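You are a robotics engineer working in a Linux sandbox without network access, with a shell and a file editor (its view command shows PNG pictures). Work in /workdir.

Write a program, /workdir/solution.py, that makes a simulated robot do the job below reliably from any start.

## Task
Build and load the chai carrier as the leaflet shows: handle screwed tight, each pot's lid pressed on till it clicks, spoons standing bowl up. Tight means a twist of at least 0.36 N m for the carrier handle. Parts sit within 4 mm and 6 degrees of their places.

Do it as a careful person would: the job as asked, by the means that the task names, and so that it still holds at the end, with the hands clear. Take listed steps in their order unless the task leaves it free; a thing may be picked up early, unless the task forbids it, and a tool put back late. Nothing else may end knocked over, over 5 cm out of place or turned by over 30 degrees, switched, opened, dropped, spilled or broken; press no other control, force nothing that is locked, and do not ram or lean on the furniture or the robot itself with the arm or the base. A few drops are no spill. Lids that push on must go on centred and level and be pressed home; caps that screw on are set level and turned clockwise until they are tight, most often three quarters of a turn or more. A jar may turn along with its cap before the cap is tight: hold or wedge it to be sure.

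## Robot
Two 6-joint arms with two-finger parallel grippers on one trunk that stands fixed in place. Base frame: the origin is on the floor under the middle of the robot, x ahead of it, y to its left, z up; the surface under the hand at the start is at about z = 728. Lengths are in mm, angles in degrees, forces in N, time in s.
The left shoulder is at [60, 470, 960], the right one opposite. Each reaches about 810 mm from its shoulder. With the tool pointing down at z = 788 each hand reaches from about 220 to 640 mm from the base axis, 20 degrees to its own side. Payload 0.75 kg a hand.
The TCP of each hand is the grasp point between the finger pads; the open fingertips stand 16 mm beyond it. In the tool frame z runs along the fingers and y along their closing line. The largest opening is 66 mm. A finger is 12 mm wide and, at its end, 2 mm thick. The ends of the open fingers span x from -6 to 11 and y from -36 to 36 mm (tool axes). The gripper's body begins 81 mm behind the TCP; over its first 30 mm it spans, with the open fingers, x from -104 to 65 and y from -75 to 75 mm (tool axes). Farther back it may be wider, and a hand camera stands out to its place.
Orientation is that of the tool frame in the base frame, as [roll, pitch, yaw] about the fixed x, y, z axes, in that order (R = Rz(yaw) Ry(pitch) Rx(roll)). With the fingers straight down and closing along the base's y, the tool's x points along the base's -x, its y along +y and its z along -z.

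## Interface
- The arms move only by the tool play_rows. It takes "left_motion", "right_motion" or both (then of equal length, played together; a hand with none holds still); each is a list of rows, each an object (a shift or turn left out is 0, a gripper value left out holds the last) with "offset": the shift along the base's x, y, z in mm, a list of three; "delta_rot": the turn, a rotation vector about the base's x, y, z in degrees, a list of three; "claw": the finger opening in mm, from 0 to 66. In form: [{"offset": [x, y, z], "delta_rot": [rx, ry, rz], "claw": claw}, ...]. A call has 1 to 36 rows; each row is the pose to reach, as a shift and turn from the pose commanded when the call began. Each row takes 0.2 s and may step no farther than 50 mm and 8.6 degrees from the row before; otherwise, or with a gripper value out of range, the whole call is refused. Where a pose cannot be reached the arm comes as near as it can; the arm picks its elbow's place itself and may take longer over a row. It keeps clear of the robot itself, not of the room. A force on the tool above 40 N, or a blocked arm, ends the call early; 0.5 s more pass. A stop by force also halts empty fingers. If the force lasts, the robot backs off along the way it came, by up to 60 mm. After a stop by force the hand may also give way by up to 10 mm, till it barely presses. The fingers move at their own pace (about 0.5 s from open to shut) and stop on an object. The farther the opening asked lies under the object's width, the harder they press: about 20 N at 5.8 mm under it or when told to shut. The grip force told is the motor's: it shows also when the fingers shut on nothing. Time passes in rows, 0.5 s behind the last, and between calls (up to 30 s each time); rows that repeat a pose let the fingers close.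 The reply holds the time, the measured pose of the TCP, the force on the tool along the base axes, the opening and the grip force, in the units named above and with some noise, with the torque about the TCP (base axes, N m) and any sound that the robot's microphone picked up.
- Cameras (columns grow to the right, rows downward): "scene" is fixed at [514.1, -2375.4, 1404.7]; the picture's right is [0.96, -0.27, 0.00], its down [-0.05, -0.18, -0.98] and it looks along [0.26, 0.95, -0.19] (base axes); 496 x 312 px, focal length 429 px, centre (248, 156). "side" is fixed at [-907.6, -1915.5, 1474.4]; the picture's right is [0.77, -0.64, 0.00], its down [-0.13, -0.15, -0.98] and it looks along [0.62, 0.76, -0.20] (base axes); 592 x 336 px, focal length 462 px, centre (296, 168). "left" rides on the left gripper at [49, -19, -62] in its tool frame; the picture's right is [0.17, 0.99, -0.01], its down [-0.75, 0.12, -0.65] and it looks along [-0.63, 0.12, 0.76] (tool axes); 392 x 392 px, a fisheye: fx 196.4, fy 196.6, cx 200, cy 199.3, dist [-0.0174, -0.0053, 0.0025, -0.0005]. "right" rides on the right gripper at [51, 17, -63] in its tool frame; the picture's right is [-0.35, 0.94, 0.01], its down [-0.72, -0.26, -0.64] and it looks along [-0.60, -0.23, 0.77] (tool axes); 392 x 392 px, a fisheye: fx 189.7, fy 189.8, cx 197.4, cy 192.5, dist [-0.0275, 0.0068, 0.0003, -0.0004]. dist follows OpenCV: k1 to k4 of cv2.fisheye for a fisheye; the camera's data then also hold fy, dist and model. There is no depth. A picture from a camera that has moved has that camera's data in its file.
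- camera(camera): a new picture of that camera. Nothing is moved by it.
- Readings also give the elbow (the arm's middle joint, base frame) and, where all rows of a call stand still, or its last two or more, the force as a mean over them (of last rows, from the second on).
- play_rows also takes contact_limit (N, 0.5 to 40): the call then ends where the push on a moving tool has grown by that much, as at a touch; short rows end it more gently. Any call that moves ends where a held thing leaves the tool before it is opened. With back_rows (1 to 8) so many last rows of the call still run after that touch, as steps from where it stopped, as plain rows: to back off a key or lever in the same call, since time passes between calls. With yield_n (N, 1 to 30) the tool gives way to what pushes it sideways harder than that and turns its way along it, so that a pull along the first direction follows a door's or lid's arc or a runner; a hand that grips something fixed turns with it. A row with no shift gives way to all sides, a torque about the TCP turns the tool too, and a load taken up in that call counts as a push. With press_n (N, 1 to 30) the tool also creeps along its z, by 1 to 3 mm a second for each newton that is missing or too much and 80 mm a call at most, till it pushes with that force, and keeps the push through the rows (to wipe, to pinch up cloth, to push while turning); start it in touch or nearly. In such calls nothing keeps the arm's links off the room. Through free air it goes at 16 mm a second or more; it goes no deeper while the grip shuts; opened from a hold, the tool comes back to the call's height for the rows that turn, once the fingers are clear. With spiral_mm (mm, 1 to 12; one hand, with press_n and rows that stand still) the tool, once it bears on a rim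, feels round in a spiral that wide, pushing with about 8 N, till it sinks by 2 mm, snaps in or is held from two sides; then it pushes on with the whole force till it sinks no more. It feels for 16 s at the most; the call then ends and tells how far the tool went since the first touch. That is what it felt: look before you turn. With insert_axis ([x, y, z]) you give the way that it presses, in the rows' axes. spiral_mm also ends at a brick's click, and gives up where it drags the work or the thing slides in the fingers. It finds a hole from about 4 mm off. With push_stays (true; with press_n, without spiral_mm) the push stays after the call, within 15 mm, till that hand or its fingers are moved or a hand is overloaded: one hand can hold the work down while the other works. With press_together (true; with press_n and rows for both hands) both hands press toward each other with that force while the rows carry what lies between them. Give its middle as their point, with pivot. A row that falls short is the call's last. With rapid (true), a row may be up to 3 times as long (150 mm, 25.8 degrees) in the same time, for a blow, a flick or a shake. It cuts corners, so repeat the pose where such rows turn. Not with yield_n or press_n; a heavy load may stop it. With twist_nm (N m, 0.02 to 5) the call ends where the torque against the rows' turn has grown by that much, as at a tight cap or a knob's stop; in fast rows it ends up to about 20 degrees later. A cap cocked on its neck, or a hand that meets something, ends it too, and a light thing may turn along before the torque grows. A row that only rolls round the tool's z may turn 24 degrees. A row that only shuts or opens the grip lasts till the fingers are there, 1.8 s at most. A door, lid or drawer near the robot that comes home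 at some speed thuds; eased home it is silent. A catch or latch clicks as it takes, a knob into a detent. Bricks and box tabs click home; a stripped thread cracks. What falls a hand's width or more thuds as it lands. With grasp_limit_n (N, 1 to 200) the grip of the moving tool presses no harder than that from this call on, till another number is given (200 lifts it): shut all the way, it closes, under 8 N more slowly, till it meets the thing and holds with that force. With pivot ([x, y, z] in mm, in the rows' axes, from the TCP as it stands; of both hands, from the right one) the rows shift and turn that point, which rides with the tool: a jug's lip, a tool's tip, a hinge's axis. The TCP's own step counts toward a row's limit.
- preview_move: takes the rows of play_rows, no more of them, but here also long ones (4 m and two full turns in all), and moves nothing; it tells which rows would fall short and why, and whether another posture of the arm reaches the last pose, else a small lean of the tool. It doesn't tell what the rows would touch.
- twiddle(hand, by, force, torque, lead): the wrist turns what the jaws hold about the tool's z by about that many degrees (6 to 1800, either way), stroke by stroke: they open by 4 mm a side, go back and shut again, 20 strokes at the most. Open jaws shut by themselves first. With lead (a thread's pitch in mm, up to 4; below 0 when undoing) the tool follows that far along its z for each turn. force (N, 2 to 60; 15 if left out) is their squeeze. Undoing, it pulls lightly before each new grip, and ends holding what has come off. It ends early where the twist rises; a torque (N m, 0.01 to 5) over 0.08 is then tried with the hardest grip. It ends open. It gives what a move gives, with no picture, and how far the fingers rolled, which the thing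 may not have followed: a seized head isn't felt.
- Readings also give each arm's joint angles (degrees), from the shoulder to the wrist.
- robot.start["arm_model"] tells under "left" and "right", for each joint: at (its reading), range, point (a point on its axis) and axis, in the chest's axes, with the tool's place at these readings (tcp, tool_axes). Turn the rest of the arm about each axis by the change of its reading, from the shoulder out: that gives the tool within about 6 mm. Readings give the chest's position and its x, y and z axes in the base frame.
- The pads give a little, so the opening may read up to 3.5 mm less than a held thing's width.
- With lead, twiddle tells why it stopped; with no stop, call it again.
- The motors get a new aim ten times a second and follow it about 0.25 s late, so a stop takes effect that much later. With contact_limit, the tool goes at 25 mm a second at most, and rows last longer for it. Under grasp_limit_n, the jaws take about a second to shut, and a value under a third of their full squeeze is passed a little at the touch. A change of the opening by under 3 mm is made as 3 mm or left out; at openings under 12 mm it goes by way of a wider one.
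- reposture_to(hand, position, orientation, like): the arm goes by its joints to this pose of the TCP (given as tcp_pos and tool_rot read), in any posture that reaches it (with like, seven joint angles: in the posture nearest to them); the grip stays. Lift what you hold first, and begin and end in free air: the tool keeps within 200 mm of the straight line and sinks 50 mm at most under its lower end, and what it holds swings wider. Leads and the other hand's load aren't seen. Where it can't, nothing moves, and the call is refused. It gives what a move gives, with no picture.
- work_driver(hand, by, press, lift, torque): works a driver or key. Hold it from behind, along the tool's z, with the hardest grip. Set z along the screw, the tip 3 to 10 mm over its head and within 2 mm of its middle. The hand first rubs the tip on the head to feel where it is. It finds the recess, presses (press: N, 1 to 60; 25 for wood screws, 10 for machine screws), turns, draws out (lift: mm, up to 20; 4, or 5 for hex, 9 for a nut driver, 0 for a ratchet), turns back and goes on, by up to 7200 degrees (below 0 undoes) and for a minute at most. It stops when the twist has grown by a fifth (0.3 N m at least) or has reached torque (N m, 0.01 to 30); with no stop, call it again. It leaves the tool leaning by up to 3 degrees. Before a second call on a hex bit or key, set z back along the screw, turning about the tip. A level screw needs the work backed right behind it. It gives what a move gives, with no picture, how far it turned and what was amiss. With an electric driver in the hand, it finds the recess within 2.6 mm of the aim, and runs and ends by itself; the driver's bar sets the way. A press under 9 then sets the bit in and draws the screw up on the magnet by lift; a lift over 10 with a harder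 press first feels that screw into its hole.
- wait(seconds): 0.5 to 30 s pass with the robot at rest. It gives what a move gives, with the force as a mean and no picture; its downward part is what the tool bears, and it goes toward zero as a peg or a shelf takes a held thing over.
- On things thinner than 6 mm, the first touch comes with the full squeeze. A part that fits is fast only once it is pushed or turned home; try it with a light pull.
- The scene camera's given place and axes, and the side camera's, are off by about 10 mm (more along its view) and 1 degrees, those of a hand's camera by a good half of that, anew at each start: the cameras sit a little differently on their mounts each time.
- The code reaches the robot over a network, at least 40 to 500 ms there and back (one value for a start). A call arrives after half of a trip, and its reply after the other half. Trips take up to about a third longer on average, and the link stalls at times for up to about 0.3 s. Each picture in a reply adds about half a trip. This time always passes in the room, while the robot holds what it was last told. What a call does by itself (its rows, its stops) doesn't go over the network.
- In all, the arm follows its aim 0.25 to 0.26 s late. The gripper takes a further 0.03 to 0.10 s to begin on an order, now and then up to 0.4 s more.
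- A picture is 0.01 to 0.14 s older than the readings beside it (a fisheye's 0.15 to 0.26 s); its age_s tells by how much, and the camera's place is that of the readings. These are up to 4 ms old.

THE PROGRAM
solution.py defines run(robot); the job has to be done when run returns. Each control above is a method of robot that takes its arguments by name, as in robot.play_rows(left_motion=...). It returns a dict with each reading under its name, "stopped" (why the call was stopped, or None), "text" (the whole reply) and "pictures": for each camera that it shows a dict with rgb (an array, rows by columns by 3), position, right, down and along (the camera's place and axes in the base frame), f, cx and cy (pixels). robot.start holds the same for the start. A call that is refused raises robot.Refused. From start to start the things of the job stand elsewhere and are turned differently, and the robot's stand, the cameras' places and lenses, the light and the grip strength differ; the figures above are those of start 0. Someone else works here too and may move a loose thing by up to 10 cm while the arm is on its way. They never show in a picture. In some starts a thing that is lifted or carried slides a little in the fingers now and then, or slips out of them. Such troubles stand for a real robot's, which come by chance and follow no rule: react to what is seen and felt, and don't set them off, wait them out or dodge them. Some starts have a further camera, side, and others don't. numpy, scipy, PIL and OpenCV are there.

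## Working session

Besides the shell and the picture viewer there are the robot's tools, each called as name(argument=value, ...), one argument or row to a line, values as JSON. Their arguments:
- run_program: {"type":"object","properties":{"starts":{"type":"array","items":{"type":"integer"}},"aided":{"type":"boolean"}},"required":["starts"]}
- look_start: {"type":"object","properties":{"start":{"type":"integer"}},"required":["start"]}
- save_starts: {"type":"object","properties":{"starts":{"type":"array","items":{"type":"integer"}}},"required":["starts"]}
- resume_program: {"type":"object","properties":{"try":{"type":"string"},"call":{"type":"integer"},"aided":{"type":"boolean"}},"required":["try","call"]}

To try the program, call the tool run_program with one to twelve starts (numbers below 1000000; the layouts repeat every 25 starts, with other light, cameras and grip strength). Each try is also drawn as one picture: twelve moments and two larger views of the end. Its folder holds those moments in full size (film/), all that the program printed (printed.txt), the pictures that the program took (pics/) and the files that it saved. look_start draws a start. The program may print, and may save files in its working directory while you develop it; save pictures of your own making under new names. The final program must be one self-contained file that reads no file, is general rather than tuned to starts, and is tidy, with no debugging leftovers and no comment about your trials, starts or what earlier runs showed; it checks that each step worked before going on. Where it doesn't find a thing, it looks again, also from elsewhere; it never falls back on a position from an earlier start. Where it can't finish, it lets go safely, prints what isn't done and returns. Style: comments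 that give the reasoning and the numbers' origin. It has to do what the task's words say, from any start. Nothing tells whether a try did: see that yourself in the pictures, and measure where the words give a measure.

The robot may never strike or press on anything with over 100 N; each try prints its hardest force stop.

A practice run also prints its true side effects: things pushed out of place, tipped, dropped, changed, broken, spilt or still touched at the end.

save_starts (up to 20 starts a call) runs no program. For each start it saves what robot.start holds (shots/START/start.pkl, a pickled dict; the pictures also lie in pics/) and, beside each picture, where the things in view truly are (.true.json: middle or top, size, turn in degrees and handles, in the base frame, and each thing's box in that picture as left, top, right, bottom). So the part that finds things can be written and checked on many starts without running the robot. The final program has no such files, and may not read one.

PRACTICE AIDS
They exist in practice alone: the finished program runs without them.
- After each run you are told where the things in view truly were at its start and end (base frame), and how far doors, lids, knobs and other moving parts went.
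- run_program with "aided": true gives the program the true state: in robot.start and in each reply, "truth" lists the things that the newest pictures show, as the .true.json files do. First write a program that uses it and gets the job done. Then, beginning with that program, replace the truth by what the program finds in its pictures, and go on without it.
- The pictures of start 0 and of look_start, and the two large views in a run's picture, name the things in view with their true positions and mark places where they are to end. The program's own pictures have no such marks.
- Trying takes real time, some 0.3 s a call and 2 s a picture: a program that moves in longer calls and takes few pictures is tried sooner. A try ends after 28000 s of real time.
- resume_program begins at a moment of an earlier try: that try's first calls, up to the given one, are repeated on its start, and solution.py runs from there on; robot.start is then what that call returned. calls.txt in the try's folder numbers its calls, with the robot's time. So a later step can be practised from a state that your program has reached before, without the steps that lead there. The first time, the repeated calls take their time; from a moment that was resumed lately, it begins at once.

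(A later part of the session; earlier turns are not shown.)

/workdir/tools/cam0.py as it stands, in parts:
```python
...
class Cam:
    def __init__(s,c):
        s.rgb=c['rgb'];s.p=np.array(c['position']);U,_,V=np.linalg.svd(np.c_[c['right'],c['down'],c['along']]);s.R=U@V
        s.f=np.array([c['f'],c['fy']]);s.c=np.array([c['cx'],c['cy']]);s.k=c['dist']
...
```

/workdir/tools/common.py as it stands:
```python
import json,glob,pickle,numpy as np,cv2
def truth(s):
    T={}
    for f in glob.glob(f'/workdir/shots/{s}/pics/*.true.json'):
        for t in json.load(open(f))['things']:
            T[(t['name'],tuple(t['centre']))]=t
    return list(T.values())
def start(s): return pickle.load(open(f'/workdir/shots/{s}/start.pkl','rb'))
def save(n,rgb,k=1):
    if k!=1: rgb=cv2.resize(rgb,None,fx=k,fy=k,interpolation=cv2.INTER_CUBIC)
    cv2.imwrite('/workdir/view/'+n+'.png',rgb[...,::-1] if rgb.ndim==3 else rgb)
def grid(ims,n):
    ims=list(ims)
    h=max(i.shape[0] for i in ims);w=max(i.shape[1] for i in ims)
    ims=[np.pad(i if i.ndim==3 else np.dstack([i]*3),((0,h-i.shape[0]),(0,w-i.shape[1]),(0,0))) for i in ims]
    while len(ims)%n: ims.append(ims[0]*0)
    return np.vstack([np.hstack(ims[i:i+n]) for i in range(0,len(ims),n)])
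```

```bash
cd /workdir; cat > src/10_geometry.py <<'E'
import cv2
import numpy as np
from scipy import ndimage
from scipy.optimize import least_squares
from scipy.spatial.transform import Rotation

# --------------------------------------------------------------------------------------
# Geometry. Poses are 4x4 matrices, lengths mm, angles degrees; all helpers broadcast.
# --------------------------------------------------------------------------------------
X, Y, Z = np.eye(3)


def norm(v):
    return np.linalg.norm(v, axis=-1)


def unit(v):
    return v / (norm(v)[..., None] + 1e-12)


def wrap(angle, period=360.0):
    return (angle + period / 2) % period - period / 2


def bearing(v):
    """Direction of a vector seen from above."""
    return np.degrees(np.arctan2(v[..., 1], v[..., 0]))


def heading(angle):
    """Level unit vector with that bearing."""
    a = np.radians(angle)
    return np.stack([np.cos(a), np.sin(a), 0 * a], -1)


def shift(v):
    v = np.asarray(v, float)
    pose = np.tile(np.eye(4), v.shape[:-1] + (1, 1))
    pose[..., :3, 3] = v
    return pose


def turn(axis, angle):
    """Turn about the x, y or z axis (0, 1, 2)."""
    a = np.radians(angle)
    i, j = (axis + 1) % 3, (axis + 2) % 3
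    pose = np.tile(np.eye(4), np.shape(a) + (1, 1))
    pose[..., i, i] = pose[..., j, j] = np.cos(a)
    pose[..., j, i] = np.sin(a)
    pose[..., i, j] = -np.sin(a)
    return pose


def twist(v):
    """Pose from six numbers: a shift and a rotation vector."""
    pose = shift(v[:3])
    pose[:3, :3] = cv2.Rodrigues(np.radians(np.asarray(v[3:], float)))[0]
    return pose


def untwist(pose):
    return np.r_[pose[:3, 3], Rotation.from_matrix(pose[:3, :3]).as_rotvec(degrees=True)]


def inv(pose):
    return np.linalg.inv(pose)


def origin(pose):
    return pose[..., :3, 3]


def axis_of(pose, index=2):
    return pose[..., :3, index]


def lean(pose):
    """Angle between a pose's z axis and the vertical."""
    return np.degrees(np.arccos(np.clip(pose[..., 2, 2], -1, 1)))


def apply(pose, points):
    """Points (n, 3) under one pose or under a stack of poses."""
    moved = np.asarray(points, float) @ np.swapaxes(pose[..., :3, :3], -1, -2)
    return moved + (origin(pose) if pose.ndim == 2 else origin(pose)[..., None, :])


def frame(point, z_axis, x_hint):
    """Pose at a point with the given z axis and its x axis as near the hint as can be."""
    z = unit(np.asarray(z_axis, float))
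    y = unit(np.cross(z, x_hint))
    pose = shift(point)
    pose[:3, :3] = np.c_[np.cross(y, z), y, z]
    return pose


def between(a, b, part):
    return a @ twist(untwist(inv(a) @ b) * part)


def aimed(point, azimuth, tilt, roll=0.0):
    """Tool pose whose fingers point `tilt` off straight down, toward `azimuth`.
    Without roll the closing line is level and the hand's camera is underneath."""
    return shift(point) @ turn(2, azimuth) @ turn(1, 180.0 - np.asarray(tilt)) @ turn(2, roll)


def combos(*ranges):
    """Every combination of the ranges' values, as one flat array per range."""
    return [g.ravel().astype(float) for g in np.meshgrid(*ranges, indexing="ij")]


E
cat > src/20_arm.py <<'E'
# --------------------------------------------------------------------------------------
# The arms.
# --------------------------------------------------------------------------------------
# Link sizes, read off robot.start["arm_model"]: the upper arm is cranked by 60 in 300.
UPPER_ARM = np.array([60.0, 0.0, 300.0])
FOREARM, HAND = 300.0, 199.7
# The wrist reaches 606 from the shoulder; stopping short keeps the elbow clearly bent.
WRIST_REACH = 598.0
# The model's joint ranges less a margin, since rows are cut short some degrees early.
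JOINT_LOW = np.array([-150.0, -60.0, 25.0, -160.0, -92.0, -160.0])
JOINT_HIGH = np.array([150.0, 66.0, 160.0, 160.0, 114.0, 160.0])
# Reading minus command of each joint after it has moved up or down its scale (measured in
# free air): friction, and for shoulder and elbow the arm's own weight.
TRAIL_RISING = np.array([-0.17, 0.20, -0.08, -0.12, -0.22, -0.25])
TRAIL_FALLING = np.array([0.17, 2.05, 0.90, 0.12, 0.28, 0.22])
WIDE_OPEN = 66.0


class Trouble(Exception):
    """A step did not work out; the message says what was seen or felt."""


def forward(shoulder, q):
    """Tool pose for joint angles (..., 6)."""
    q = np.moveaxis(np.asarray(q), -1, 0)
    return (shoulder @ turn(2, q[0]) @ turn(1, q[1]) @ shift(UPPER_ARM) @ turn(1, q[2])
            @ shift(FOREARM * Z) @ turn(2, q[3]) @ turn(1, q[4]) @ turn(2, q[5])
            @ shift(HAND * Z))


def backward(shoulder, pose):
    """Joint angles for tool poses, elbow up, and the wrist's distance from the shoulder."""
    pose = inv(shoulder) @ pose
    wrist = origin(pose) - HAND * axis_of(pose)
    far, upper = norm(wrist), norm(UPPER_ARM)
    crank = np.arctan2(UPPER_ARM[0], UPPER_ARM[2])
    bend = np.arccos(np.clip((far**2 - upper**2 - FOREARM**2) / (2 * upper * FOREARM), -1, 1))
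    rise = np.arctan2(FOREARM * np.sin(bend), upper + FOREARM * np.cos(bend))
    q0 = bearing(wrist)
    q1 = np.degrees(np.arctan2(norm(wrist[..., :2]), wrist[..., 2]) - rise - crank)
    q2 = np.degrees(bend + crank)
    m = turn(1, -q1 - q2) @ turn(2, -q0) @ pose
    q5 = np.degrees(np.arctan2(m[..., 2, 1], -m[..., 2, 0]))
    return np.stack([q0, q1, q2, bearing(axis_of(m)), lean(m), q5], -1), far


def wrist_like(q, like):
    """Of the two wrist postures that give the same pose, the one nearer to `like`."""
    other = q.copy()
    other[..., [3, 5]] = wrap(q[..., [3, 5]] + 180)
    other[..., 4] *= -1
    return np.where(np.abs(wrap(q[..., 3:4] - like[..., 3:4])) > 90, other, q)


class Arm:
    """One arm: turns true poses into rows, and readings into true poses."""

    def __init__(self, robot, side):
        self.robot, self.side = robot, side
        self.sign = 1 if side == "left" else -1
        start = robot.start
        self.nominal = shift(np.add(start["arm_model"][side]["point"][1], start["chest position"]))
        # What calibration corrects: the shoulder's place, the joints' zeros, the camera.
        self.shoulder, self.zeros = self.nominal, np.zeros(6)
        self.read(start)
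        self.told_mount = inv(self.reading) @ told_pose(start["pictures"][side])
        self.mount = self.told_mount
        self.command = self.reading
        self.sense = np.zeros(6)  # the way each joint moved last
        self.trail = np.array([TRAIL_FALLING, TRAIL_RISING])
        self.lens_radius = None
        self.held = self.in_hand = None  # the thing in the fingers, and its pose there

    def read(self, reply):
        self.reply = reply
        self.reading = shift(reply[self.side + "_tcp_pos"])
        self.reading[:3, :3] = Rotation.from_euler(
            "xyz", reply[self.side + "_tool_rot"], degrees=True).as_matrix()
        self.width = reply[self.side + "_gripper_width"]
        # The left arm is the right one's mirror image. Its angles come in tenths of a
        # degree, a millimetre at the hand, so they only pick the posture for the pose.
        told = np.delete(reply[self.side + "_joint angles"], 2)
        told[[0, 3, 5]] *= -self.sign
        self.q = wrist_like(backward(self.nominal, self.reading)[0], told)
        if abs(told[4]) < 8:  # a straight wrist: the pose cannot tell the two rolls apart
            self.q[3:] = told[3:]

    def true_pose(self, q):
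        return forward(self.shoulder, q + self.zeros)

    @property
    def pose(self):
        return self.true_pose(self.q)

    def solve(self, pose, like=None):
        """Motor angles for true poses, and whether each is within reach."""
        q, far = backward(self.shoulder, pose)
        q = wrist_like(q, np.zeros(6) if like is None else like) - self.zeros
        return q, (far < WRIST_REACH) & np.all((q > JOINT_LOW) & (q < JOINT_HIGH), -1)

    def outward(self, point):
        return bearing(point - origin(self.shoulder))

    def play(self, commands, claw=None, **options):
        """Send commanded poses as rows. Tells why the robot stopped early, if it did."""
        poses = [self.command]
        for pose in commands:  # split what exceeds a row's 50 mm or 8.6 degrees
            last, step = poses[-1], untwist(inv(poses[-1]) @ pose)
            parts = int(max(norm(step[:3]) / 48, norm(step[3:]) / 8.2)) + 1
            poses += [between(last, pose, (i + 1) / parts) for i in range(parts)]
        for first in range(1, len(poses), 20):  # 20 rows turn less than half a turn
            chunk, rows = poses[first:first + 20], []
            for pose in chunk:
                rows.append({"offset": (origin(pose) - origin(self.command)).tolist(),
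                             "delta_rot": untwist(pose @ inv(self.command))[3:].tolist()})
                if claw is not None:
                    rows[-1]["claw"] = float(np.clip(claw, 0, WIDE_OPEN))
            self.read(self.robot.play_rows(**{self.side + "_motion": rows}, **options))
            self.command = chunk[-1]
            if self.reply["stopped"]:
                self.lose_command()
                return self.reply["stopped"]
        return None

    def lose_command(self):
        """After a stop the robot aims at about where it stands."""
        self.command = forward(self.nominal, self.q - self.trail.mean(0))
        self.sense[:] = 0

    def aim(self):
        return wrist_like(backward(self.nominal, self.command)[0], self.q)

    def follow(self, path, **options):
        """Go along motor angles, each joint aimed ahead by what it is going to trail."""
        at, trail, aims = self.q.copy(), wrap(self.q - self.aim()), []
        trail = np.clip(trail, TRAIL_RISING - 1.5, TRAIL_FALLING + 1.5)
        start, sense = self.q.copy(), self.sense.copy()
        for q in path:
            moves = np.abs(q - at) > 0.03
            sense[moves] = np.sign(q - at)[moves]
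            trail[moves] = np.where(sense > 0, self.trail[1], self.trail[0])[moves]
            at[moves] = q[moves]
            aims.append(at - trail)
        # One more row at the end: the arm follows a quarter of a second late.
        stopped = self.play(forward(self.nominal, aims + aims[-1:]), **options)
        if not stopped:
            self.sense = sense
            self.learn_trail(np.abs(at - start) > 0.03)
        return stopped

    def learn_trail(self, moved):
        """Friction changes with posture and load, so follow what the last move showed."""
        seen = wrap(self.q - self.aim())
        for row, (way, usual) in enumerate(((-1, TRAIL_FALLING), (1, TRAIL_RISING))):
            new = np.clip(seen, usual - 0.9, usual + 0.9)
            self.trail[row] += 0.7 * (new - self.trail[row]) * (moved & (self.sense == way))

    def straight(self, goal, start=None, step=25.0):
        """Motor angles along a straight line to a pose, or None where that leaves the reach."""
        path = [self.q if start is None else start]
        begin = self.true_pose(path[0])
        way = untwist(inv(begin) @ goal)
        count = int(max(norm(way[:3]) / step, norm(way[3:]) / min(step / 2, 6))) + 1
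        for i in range(count):
            q, ok = self.solve(begin @ twist(way * (i + 1) / count), path[-1])
            if not ok or np.abs(q - path[-1]).max() > 30:
                return None
            path.append(q)
        return path[1:]

    def move(self, goal, step=25.0, **options):
        """Straight to a pose, `step` mm to a row."""
        path = self.straight(goal, step=step)
        if path is None:
            raise Trouble(f"the {self.side} arm cannot reach {origin(goal).round()}")
        return self.follow(path, **options)

    def settle(self, goal, within=0.5, tries=5):
        """Repeat a move till the readings say that the hand is there."""
        for _ in range(tries):
            miss = origin(self.pose) - origin(goal)
            if norm(miss[:2]) < within and abs(miss[2]) < 2 * within:
                break
            self.move(goal, step=8.0)

    def grip(self, opening, **options):
        self.play([self.command] * 2, claw=opening, **options)
        return self.width

    def look(self):
        return View(self, self.robot.camera(camera=self.side)["pictures"][self.side])


E
cat > src/30_view.py <<'E'
# --------------------------------------------------------------------------------------
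# Pictures, and fitting outlines to them.
# --------------------------------------------------------------------------------------
# Fits of the ring plate put the optical axis this far from the told picture centre.
CENTRE_SHIFT = np.array([0.5, 1.0])
# One finger with the jaws shut, in tool axes, as two convex pieces (triangulated from the
# hand cameras): the wedge that ends in the 12 mm tip, and the knuckle behind it.
FINGER = [np.array([[8.1, 0, 16], [-3.7, 0, 16], [8.1, 2.6, 16], [-3.7, 2.6, 16],
                    [19, 3.5, -38], [-5, 3.5, -38], [19, 26, -38], [-5, 26, -38]]),
          np.array([[x, y, z] for y in (3.5, 28) for x, z in
                    ((-5, -38), (19, -38), (24, -44), (24, -52), (17, -75), (-18, -75), (-6, -54))])]
STEP, RIDGE = 0, 1  # an outline shows as a change of colour, or as a thin bright line


def told_pose(picture):
    pose = shift(picture["position"])
    pose[:3, :3] = Rotation.from_matrix(
        np.c_[picture["right"], picture["down"], picture["along"]]).as_matrix()
    return pose


def sample(image, pixels):
    """Image values at pixel positions (..., 2); zero outside the image."""
    flat = np.float32(pixels).reshape(-1, 2)
    padded = np.pad(flat, ((0, -len(flat) % 1024 or 1024), (0, 0))).reshape(-1, 1024, 2)
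    values = cv2.remap(image, padded, None, cv2.INTER_LINEAR)
    return values.reshape(-1, *image.shape[2:])[:len(flat)].reshape(pixels.shape[:-1] + image.shape[2:])


def blur(image, sigma):
    return cv2.GaussianBlur(np.float32(image), (0, 0), sigma)


def finger_pieces(opening):
    return [(piece + opening / 2 * Y) * [1, side, 1] for side in (1, -1) for piece in FINGER]


class View:
    """A picture of a hand camera with the place that it was taken from."""

    def __init__(self, arm, picture):
        self.arm, self.rgb, self.opening = arm, np.asarray(picture["rgb"]), arm.width
        self.focal = np.array([picture["f"], picture["fy"]])
        self.centre = np.array([picture["cx"], picture["cy"]]) + CENTRE_SHIFT
        self.bend = np.r_[np.asarray(picture["dist"])[::-1], 1.0]
        reading = told_pose(picture) @ inv(arm.told_mount)
        self.q = wrist_like(backward(arm.nominal, reading)[0], arm.q)
        if abs(arm.q[4]) < 8:
            self.q = arm.q.copy()
        self.place()

    def place(self):
        """Work out the camera's pose, and which pixels show the room and not the hand."""
        self.tool = self.arm.true_pose(self.q)
        self.pose = self.tool @ self.arm.mount
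        grid = np.stack(np.meshgrid(*map(np.arange, self.rgb.shape[1::-1])), -1)
        radius = norm(grid - self.centre)
        if self.arm.lens_radius is None:  # beyond the lens's circle the picture is black
            lit = blur(self.rgb.max(2), 1.5) > 30
            self.arm.lens_radius = np.percentile(radius[lit], 99.8) - 5
        ahead = self.rays(grid) @ axis_of(self.tool) > -0.08  # the gripper's body is behind
        self.clear = np.uint8((radius < self.arm.lens_radius) & ahead)
        for piece in finger_pieces(self.opening):
            self.clear &= 1 - self.cover(apply(self.tool, piece))

    @property
    def eye(self):
        return origin(self.pose)

    @property
    def tone(self):
        """The picture on a scale on which contrast depends little on the light."""
        return np.log(blur(self.rgb, 0.6) + 60)

    def project(self, points):
        p = (points - self.eye) @ self.pose[:3, :3]
        off = norm(p[..., :2]) + 1e-9
        angle = np.arctan2(off, p[..., 2])
        bent = angle * np.polyval(self.bend, np.minimum(angle**2, 2.4))
        return p[..., :2] * (bent / off)[..., None] * self.focal + self.centre

    def rays(self, pixels):
        flat = (pixels - self.centre) / self.focal
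        angle = bent = norm(flat) + 1e-9
        for _ in range(4):
            angle = bent / np.polyval(self.bend, np.minimum(angle**2, 2.4))
        local = np.concatenate([flat * (np.sin(angle) / bent)[..., None], np.cos(angle)[..., None]], -1)
        return local @ self.pose[:3, :3].T

    def cover(self, corners, margin=2):
        """Mask of the pixels that a convex body with these corners hides."""
        a, b = np.triu_indices(len(corners), 1)  # straight edges bulge in a fisheye
        pixels = self.project(np.vstack([corners, (corners[a] + corners[b]) / 2]))
        mask = np.zeros(self.rgb.shape[:2], np.uint8)
        hull = cv2.convexHull(np.int32(pixels.round()))
        cv2.fillConvexPoly(mask, hull, 1)
        return cv2.polylines(mask, [hull], True, 1, 2 * margin) if margin else mask

    def sees(self, points):
        return sample(self.clear, self.project(points)) > 0

    def across(self, points, tangents):
        """Pixels of outline points, and the unit vectors across the outline there."""
        pixels = self.project(points)
        along = unit(self.project(points + 0.1 * tangents) - pixels)
        return pixels, along[..., ::-1] * [-1, 1]

    def find_edges(self, outline, reach, clear=None):
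        """For each outline point the likeliest edge within `reach` pixels across it:
        its place, the direction across, and a weight from 0 to 1."""
        pixels, normal = self.across(outline[:, :3], outline[:, 3:6])
        steps = np.arange(-reach - 2.5, reach + 2.6, 0.5)
        spots = pixels[:, None] + normal[:, None] * steps[:, None]
        tone, along = self.tone, normal[:, None, ::-1] * [1, -1]
        profile = sum(sample(tone, spots + k * along) for k in (-1, 0, 1)) / 3
        change = norm(profile[:, 5:-3] - profile[:, 3:-5])
        grey = profile.mean(2)
        ridge = grey[:, 4:-4] - np.maximum(grey[:, :-8], grey[:, 8:]) * 0.6 \
            - np.minimum(grey[:, :-8], grey[:, 8:]) * 0.4
        strength = np.where(outline[:, 6:7] == RIDGE, ridge, change)
        steps = steps[4:-4]
        before, here, after = strength[:, :-2], strength[:, 1:-1], strength[:, 2:]
        free = sample(self.clear if clear is None else clear, spots)[:, 5:-5] > 0
        peak = (here >= before) & (here >= after) & free
        merit = peak * np.sqrt(np.maximum(here, 0)) * np.exp(-0.5 * (steps[1:-1] / reach)**2)
        best = np.arange(len(pixels)), merit.argmax(1)
        curve = before[best] - 2 * here[best] + after[best] - 1e-9
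        offset = steps[best[1] + 1] + 0.25 * np.clip((before[best] - after[best]) / curve, -1, 1)
        # Grain alone gives about 0.02; a proper edge gives 0.1 or more.
        weight = peak[best] * np.clip((here[best] - 0.02) / 0.06, 0, 1)
        visible = free[:, free.shape[1] // 2]
        return pixels + normal * offset[:, None], normal, weight * visible, visible

    def from_above(self, grid, height):
        """The tone and the clear mask as they would lie on a level plane."""
        pixels = self.project(grid + height * Z)
        return sample(self.tone, pixels), sample(self.clear, pixels)


def ring(centre, radius, count, kind=STEP):
    """Outline of a level circle. An outline has a row (point, tangent, kind) per point."""
    out = heading(np.arange(count) * 360 / count)
    return np.c_[centre + radius * out, np.cross(Z, out), np.full(count, kind)]


def edge(a, b, count, kind=STEP):
    a, b = np.asarray(a, float), np.asarray(b, float)
    part = (np.arange(count)[:, None] + 0.5) / count
    return np.c_[a + (b - a) * part, np.tile(unit(b - a), (count, 1)), np.full(count, kind)]


def rectangle(half_x, half_y, height, spacing=8):
    corners = [np.array([i * half_x, j * half_y, height]) for i, j in ((1, 1), (-1, 1), (-1, -1), (1, -1))]
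    return np.vstack([edge(a, b, int(norm(b - a) / spacing) + 1)
                      for a, b in zip(corners, corners[1:] + corners[:1])])


def placed(pose, outline):
    return np.c_[apply(pose, outline[:, :3]), outline[:, 3:6] @ pose[:3, :3].T, outline[:, 6:]]


class Fit:
    """The pose at which a thing's outline lies on the edges in some views.

    outline(eye) gives the outline in the thing's own axes as seen from there. `slack` is
    how far the pose may plausibly be off the guess, along and about the thing's axes.
    `share` tells how much of the visible outline found an edge within a pixel."""

    def __init__(self, outline, guess, views, slack, reaches=(6, 4, 3, 2, 2), masks=None):
        prior = np.diag(1 / np.square(np.maximum(slack, 1e-3)))
        masks = masks or [None] * len(views)
        self.pose = guess
        for reach in reaches:
            slopes, misses, weights, seen = [], [], [], []
            for view, mask in zip(views, masks):
                local = outline(apply(inv(self.pose), view.eye))
                found, normal, weight, visible = view.find_edges(placed(self.pose, local), reach, mask)
                nudged = self.pose @ NUDGES
                miss = ((view.project(apply(nudged, local[:, :3])) - found) * normal).sum(-1)
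                slopes.append((miss[1:] - miss[0]).T / 0.01)
                misses.append(miss[0])
                weights.append(weight)
                seen.append(visible)
            slope, miss, weight, seen = map(np.concatenate, (slopes, misses, weights, seen))
            drift, step = untwist(inv(guess) @ self.pose), np.zeros(6)
            for scale in np.array([1, 0.6, 0.4, 0.3, 0.3]) * reach:
                # Neighbouring points err together, so each counts as good to 1 px only.
                trust = weight / (1 + ((miss + slope @ step) / scale)**2)**2
                self.firmness = slope.T @ (slope * trust[:, None])
                step = -np.linalg.solve(self.firmness + prior, slope.T @ (trust * miss) + prior @ drift)
            self.pose = self.pose @ twist(step)
        self.count = int(seen.sum())
        self.share = (weight * (np.abs(miss + slope @ step) < 1)).sum() / max(self.count, 1)
        self.doubt = np.sqrt(np.diag(np.linalg.inv(self.firmness + prior)))


NUDGES = np.array([twist(v) for v in np.vstack([np.zeros(6), 0.01 * np.eye(6)])])


def level_grid(x_range, y_range, cell):
    xs, ys = np.meshgrid(np.arange(*x_range, cell), np.arange(*y_range, cell), indexing="ij")
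    return np.dstack([xs, ys, 0 * xs]).astype(float)


def edge_field(tone, clear, sigma=1.0, floor=0.03):
    """Edge direction at each pixel as (cos, sin) of twice its angle, scaled by a strength
    that saturates at 1, so that dark-on-light and light-on-dark count alike."""
    tone = blur(tone, sigma)
    d0, d1 = np.gradient(tone, axis=(0, 1))
    a, b, c = (d0 * d0).sum(2), (d1 * d1).sum(2), (d0 * d1).sum(2)
    clear = cv2.erode(np.uint8(clear), np.ones((3, 3)))
    return np.float32(np.dstack([a - b, 2 * c]) * (clear / (a + b + floor**2))[..., None])


def circle_score(field, radius):
    """How much of a circle of that radius (cells) about each cell lies on edges along it."""
    span = np.arange(-int(radius) - 3, int(radius) + 4)
    i, j = np.meshgrid(span, span, indexing="ij")
    band = np.exp(-0.5 * (np.hypot(i, j) - radius)**2)
    angle = 2 * np.arctan2(j, i)
    return sum(cv2.filter2D(field[..., k], -1, np.float32(band * wave(angle) / band.sum()),
                            borderType=cv2.BORDER_CONSTANT) for k, wave in enumerate((np.cos, np.sin)))


E
cat > src/40_calib.py <<'E'
# --------------------------------------------------------------------------------------
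# Calibration. The readings are degrees off the truth, so each arm first measures itself:
# its fingers show where the camera sits, the ring plate where the hand really goes.
# --------------------------------------------------------------------------------------
# The ring plate, measured in close pictures: x along its length, z = 0 on its top.
BIG_HOLES = np.array([[x, y, 0.0] for x in (-128, -50, 50, 128) for y in (40, -40)])
PIN_HOLES = np.array([[-89.0, 0, 0], [89.0, 0, 0]])
SPOON_HOLES = np.array([[0, 58.0, 0], [0, -58.0, 0]])
HOLE_RADIUS = 25.7
PLATE_OUTLINE = np.vstack([ring(c, HOLE_RADIUS, 28) for c in BIG_HOLES]
                          + [ring(c, 3.9, 8) for c in (*PIN_HOLES, 0 * Z)]
                          + [ring(c, 3.4, 8) for c in SPOON_HOLES] + [rectangle(162.2, 74.2, 0)])
PLATE_REST = 19.0  # the plate's top above the table while it lies on its two battens
TABLE_ABOUT = 728.0  # the task's figure; only where the search for the plate begins
# The three edges by which a fully open finger stands out against the room.
FINGER_EDGES = [((16.0, 53.0, -24.0), (8.5, 36.5, 14.0), 16),
                ((6.9, 33.0, 16.0), (-2.5, 33.0, 16.0), 8),
                ((-3.76, 33.17, 14.0), (-5.02, 37.07, -46.0), 24)]


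def fit_mount(views):
    """Place the camera on the hand by the open fingers, which alone stay sharp in the
    mean of several pictures."""
    view, arm = copy.copy(views[0]), views[0].arm
    view.rgb, view.pose = np.mean([v.rgb for v in views], 0), arm.told_mount
    view.clear = np.ones_like(view.clear)
    mirror = np.array([1, -1, 1])
    outline = np.vstack([edge(a, b, n) for a, b, n in FINGER_EDGES]
                        + [edge(b * mirror, a * mirror, n) for a, b, n in FINGER_EDGES])
    offsets = np.c_[tuple(combos(*[np.arange(-18, 18.1, 1.5)] * 3))]
    pixels, normal = view.across(outline[:, :3] + offsets[:, None], outline[:, 3:6])
    bright = np.log(blur(view.rgb.max(2), 1) + 10)
    contrast = np.tanh(2 * (sample(bright, pixels + 2.5 * normal) - sample(bright, pixels - 2.5 * normal)))
    guess = shift(offsets[contrast.mean(1).argmax()])
    fit = Fit(lambda eye: outline, guess, [view], [9, 9, 9, 0.6, 0.6, 0.6], (3, 2, 2))
    return inv(fit.pose) @ arm.told_mount


def search_plate(view, height):
    """Find the plate in one view by its eight big holes, each allowed some 7 mm of play
    because an uncalibrated view is skewed. Gives a Fit, or None."""
    cell = 2.5
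    grid = level_grid((130, 760), (-430, 430), cell)
    holes = circle_score(edge_field(*view.from_above(grid, height)), HOLE_RADIUS / cell)
    near = ndimage.maximum_filter(holes, 7)
    best = (0.0, None)
    for yaw in np.arange(-150, -30, 2.0):
        cells = apply(turn(2, yaw), BIG_HOLES)[:, :2] / cell
        score = sum(ndimage.shift(near + 0.2 * holes, -c.round(), order=0) for c in cells)
        if score.max() > best[0]:
            best = (score.max(), shift(grid.reshape(-1, 3)[score.argmax()] + height * Z) @ turn(2, yaw))
    if best[1] is None:
        return None
    guess, spots, marks = best[1], [], []
    for hole in BIG_HOLES:
        score = holes * (norm(grid[..., :2] - apply(guess, hole)[:2]) < 14)
        if score.max() > 0.25:
            marks.append(hole)
            spots.append(view.project(grid.reshape(-1, 3)[score.argmax()] + height * Z))
    if len(marks) < 4:
        return None
    rough = least_squares(lambda v: np.r_[(view.project(apply(guess @ twist(v), marks)) - spots).ravel(),
                                          v / [30, 30, 15, 4, 4, 10]], np.zeros(6), loss="soft_l1").x
    fit = Fit(lambda eye: PLATE_OUTLINE, guess @ twist(rough), [view], [30, 30, 30, 8, 8, 8], (5, 4, 3, 2, 2))
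    return fit if fit.share > 0.55 and fit.count > 130 else None


def adjust(arms, sightings, plate):
    """Choose each arm's joint zeros and shoulder, and the level plate's pose, so that all
    sightings (view, plate's pose in the camera, root of its firmness) agree."""
    def misses(values):
        for arm, own in zip(arms, values[4:].reshape(2, 12)):
            arm.zeros, arm.shoulder = own[:6], arm.nominal @ twist(own[6:])
        pose = shift(values[:3]) @ turn(2, values[3])
        return pose, np.array([root @ untwist(inv(view.arm.true_pose(view.q) @ view.arm.mount @ seen) @ pose)
                               for view, seen, root in sightings])

    # The task puts the errors at some millimetres and 2 to 6 degrees, mostly in the wrist.
    slack = np.tile([1.5, 1, 1, 4, 3, 5, 8, 8, 4, 0.3, 0.3, 0.01], 2)
    first = np.r_[origin(plate), bearing(axis_of(plate, 0)), np.zeros(24)]
    best = least_squares(lambda v: np.r_[misses(v)[1].ravel(), v[4:] / slack], first,
                         loss="soft_l1", f_scale=2.0, max_nfev=12)
    plate, left_over = misses(best.x)
    return plate, norm(left_over)


def sighting(view, fit):
    # However sharp the fit, the arm repeats itself only to about 0.3 mm and 0.08 degrees.
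    spread = np.linalg.inv(fit.firmness) * 0.25 + np.diag(np.square([0.3] * 3 + [0.08] * 3))
    return view, inv(view.pose) @ fit.pose, np.linalg.cholesky(np.linalg.inv(spread)).T


E
sed -i 's/^import cv2$/import copy\n\nimport cv2/' src/10_geometry.py
cat > tools/off.py <<'E'
import glob,sys,types,time
from common import *
np.set_printoptions(precision=2,suppress=True,linewidth=220)
for f in sorted(glob.glob('/workdir/src/[0-9]*.py')): exec(compile(open(f).read(),f,'exec'))
class FakeRobot:
    def __init__(s,d): s.start=d
def over(view,outs=(),k=3,crop=None,mask=False,gamma=1):
    im=np.uint8((np.asarray(view.rgb)/255.)**gamma*255)
    if mask is not False:
        m=view.clear if mask is True else mask
        im=im.copy();im[(cv2.dilate(m,np.ones((3,3)))-m)>0]=(0,0,255)
    im=cv2.resize(im,None,fx=k,fy=k,interpolation=cv2.INTER_CUBIC)
    for o,col in zip(outs,[(0,255,0),(255,0,255),(0,255,255),(255,255,0)]*20):
        for u in view.project(np.asarray(o)[:,:3]): cv2.circle(im,tuple(np.int32(((u+.5)*k-.5)*8)),8,col,-1,cv2.LINE_AA,3)
    if crop is not None:
        c=np.int32(view.project(np.asarray(crop[0],float))*k);h=int(crop[1]*k);im=np.pad(im,((h,h),(h,h),(0,0)));c=np.clip(c,0,392*k).astype(int);im=im[c[1]:c[1]+2*h,c[0]:c[0]+2*h]
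    return im[::-1,::-1]
E
cd tools; python3 -c "
from off import *
ims=[]
for s in range(0,28,2):
    d=start(s);T=[t for t in truth(s) if t['name']=='ring plate'][0]
    for side in('left','right'):
        a=Arm(FakeRobot(d),side);v=View(a,d['pictures'][side]);t0=time.time();a.mount=fit_mount([v]);v.place();t1=time.time()
        f=search_plate(v,747)
        print(s,side,round(a.lens_radius),origin(a.mount)-origin(a.told_mount),f and (origin(f.pose)-T['centre'],axis_of(f.pose)[:2]*57,float(f.share.round(2)),f.count),round(t1-t0,1),round(time.time()-t1,1))
        if s<6:ims.append(over(v,[placed(f.pose,PLATE_OUTLINE)] if f else [],1.5,mask=True,gamma=.7))
save('a',grid(ims,3))
" | sed 's/array//g'
```

```text
0 left 211 [ 3.91 -1.03 -8.81] (([-10.68, -14.88,   8.23]), ([1.68, 3.04]), 0.9900000095367432, 382) 0.5 0.3
0 right 204 [ 4.99 -0.32 -4.05] None 0.3 0.3
2 left 202 [-7.3  -2.13  2.16] (([-17.99,  20.11,  -8.23]), ([ 0.38, -2.5 ]), 0.9800000190734863, 306) 0.3 0.3
2 right 217 [-2.11 -3.48  5.75] (([1.88, 3.78, 3.01]), ([-1.32,  0.22]), 0.9700000286102295, 303) 0.3 0.3
4 left 217 [-0.73  0.34 -1.28] (([-26.04, -14.86,   3.87]), ([1.79, 0.91]), 0.8700000047683716, 370) 0.4 0.3
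4 right 211 [ 0.04 -6.52 -2.72] (([  6.37, -12.83,  -5.71]), ([-0.6 ,  2.23]), 0.9900000095367432, 384) 0.3 0.3
6 left 209 [ 0.05 -5.57 -2.21] (([-1.45, -3.36,  1.55]), ([-0.34, -0.21]), 0.8999999761581421, 384) 0.3 0.3
6 right 205 [-10.51  -0.97   5.74] (([ 14.93, -21.74,  -6.82]), ([-2.75,  4.16]), 0.9900000095367432, 351) 0.3 0.3
8 left 221 [-10.47  -0.66  15.13] (([ 2.25, 16.71, -4.16]), ([ 0.13, -2.89]), 1.0, 378) 0.3 0.3
8 right 208 [-0.62  3.03  5.8 ] (([-20.81,  15.18,  11.66]), ([ 2.06, -2.62]), 0.9599999785423279, 331) 0.3 0.3
10 left 209 [-4.3   4.79 -1.98] (([24.33,  1.13,  0.38]), ([-0.95, -0.31]), 1.0, 384) 0.3 0.3
10 right 207 [ 2.79 -1.19 -8.42] (([-27.93,   7.5 ,   2.71]), ([ 3.76, -1.24]), 0.9800000190734863, 380) 0.4 0.3
12 left 216 [  0.77  -5.25 -11.89] (([-19.85,  -7.62,   4.27]), ([2.87, 1.71]), 1.0, 384) 0.3 0.3
12 right 203 [-1.44  1.12 10.91] (([ 0.92,  6.8 , -0.6 ]), ([-1.35, -0.82]), 1.0, 293) 0.3 0.3
14 left 209 [0.33 1.61 0.82] (([ 2.82, 10.33,  5.99]), ([ 0.52, -2.12]), 0.8199999928474426, 363) 0.3 0.3
14 right 206 [ 0.92 -4.76  6.17] (([-27.09, -15.48, -11.3 ]), ([0.03, 2.27]), 0.9900000095367432, 261) 0.3 0.3
16 left 206 [-1.91  1.98 -0.5 ] (([ 0.35, 13.7 , -2.27]), ([-0.36, -2.42]), 1.0, 384) 0.3 0.3
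16 right 220 [ 6.71 -3.04 -4.59] (([  3.16, -23.19, -13.91]), ([1.37, 4.02]), 0.9900000095367432, 336) 0.3 0.3
18 left 215 [ 3.08 -3.18  0.83] (([ 3.32, -2.53,  2.35]), ([-0.57, -0.17]), 0.9900000095367432, 384) 0.4 0.3
18 right 215 [2.52 5.78 2.68] (([-7.92, -5.04, -0.62]), ([1.63, 0.87]), 0.9599999785423279, 384) 0.3 0.3
20 left 210 [0.08 1.55 8.17] (([ 7.39, -2.56,  2.21]), ([-2.89, -0.85]), 0.949999988079071, 372) 0.3 0.3
20 right 214 [-3.5  -1.88 -4.25] (([-10.58,  15.34,   3.19]), ([-0.1 , -2.64]), 0.9200000166893005, 323) 0.3 0.3
22 left 216 [ 8.64 -0.44 -2.28] (([-12.07,  -7.12,   5.1 ]), ([0.84, 0.99]), 0.9900000095367432, 370) 0.4 0.3
22 right 227 [ 4.82  3.36 -3.45] (([ 9.7 , -5.8 ,  1.26]), ([-2.51,  1.97]), 0.9300000071525574, 361) 0.3 0.3
24 left 214 [ 5.88  4.56 -3.1 ] (([-8.41, -9.6 ,  4.71]), ([1.04, 1.78]), 0.9900000095367432, 381) 0.3 0.3
24 right 215 [ 1.35 -2.1  -1.82] None 0.4 0.3
26 left 210 [ 2.8  -4.32  1.47] (([ 6.69, 11.5 , -5.2 ]), ([-2.97, -2.99]), 0.9800000190734863, 378) 0.3 0.3
26 right 217 [-3.02 -5.   -2.54] (([-6.82,  6.33,  4.09]), ([ 0.1 , -0.48]), 0.9700000286102295, 384) 0.3 0.3
```

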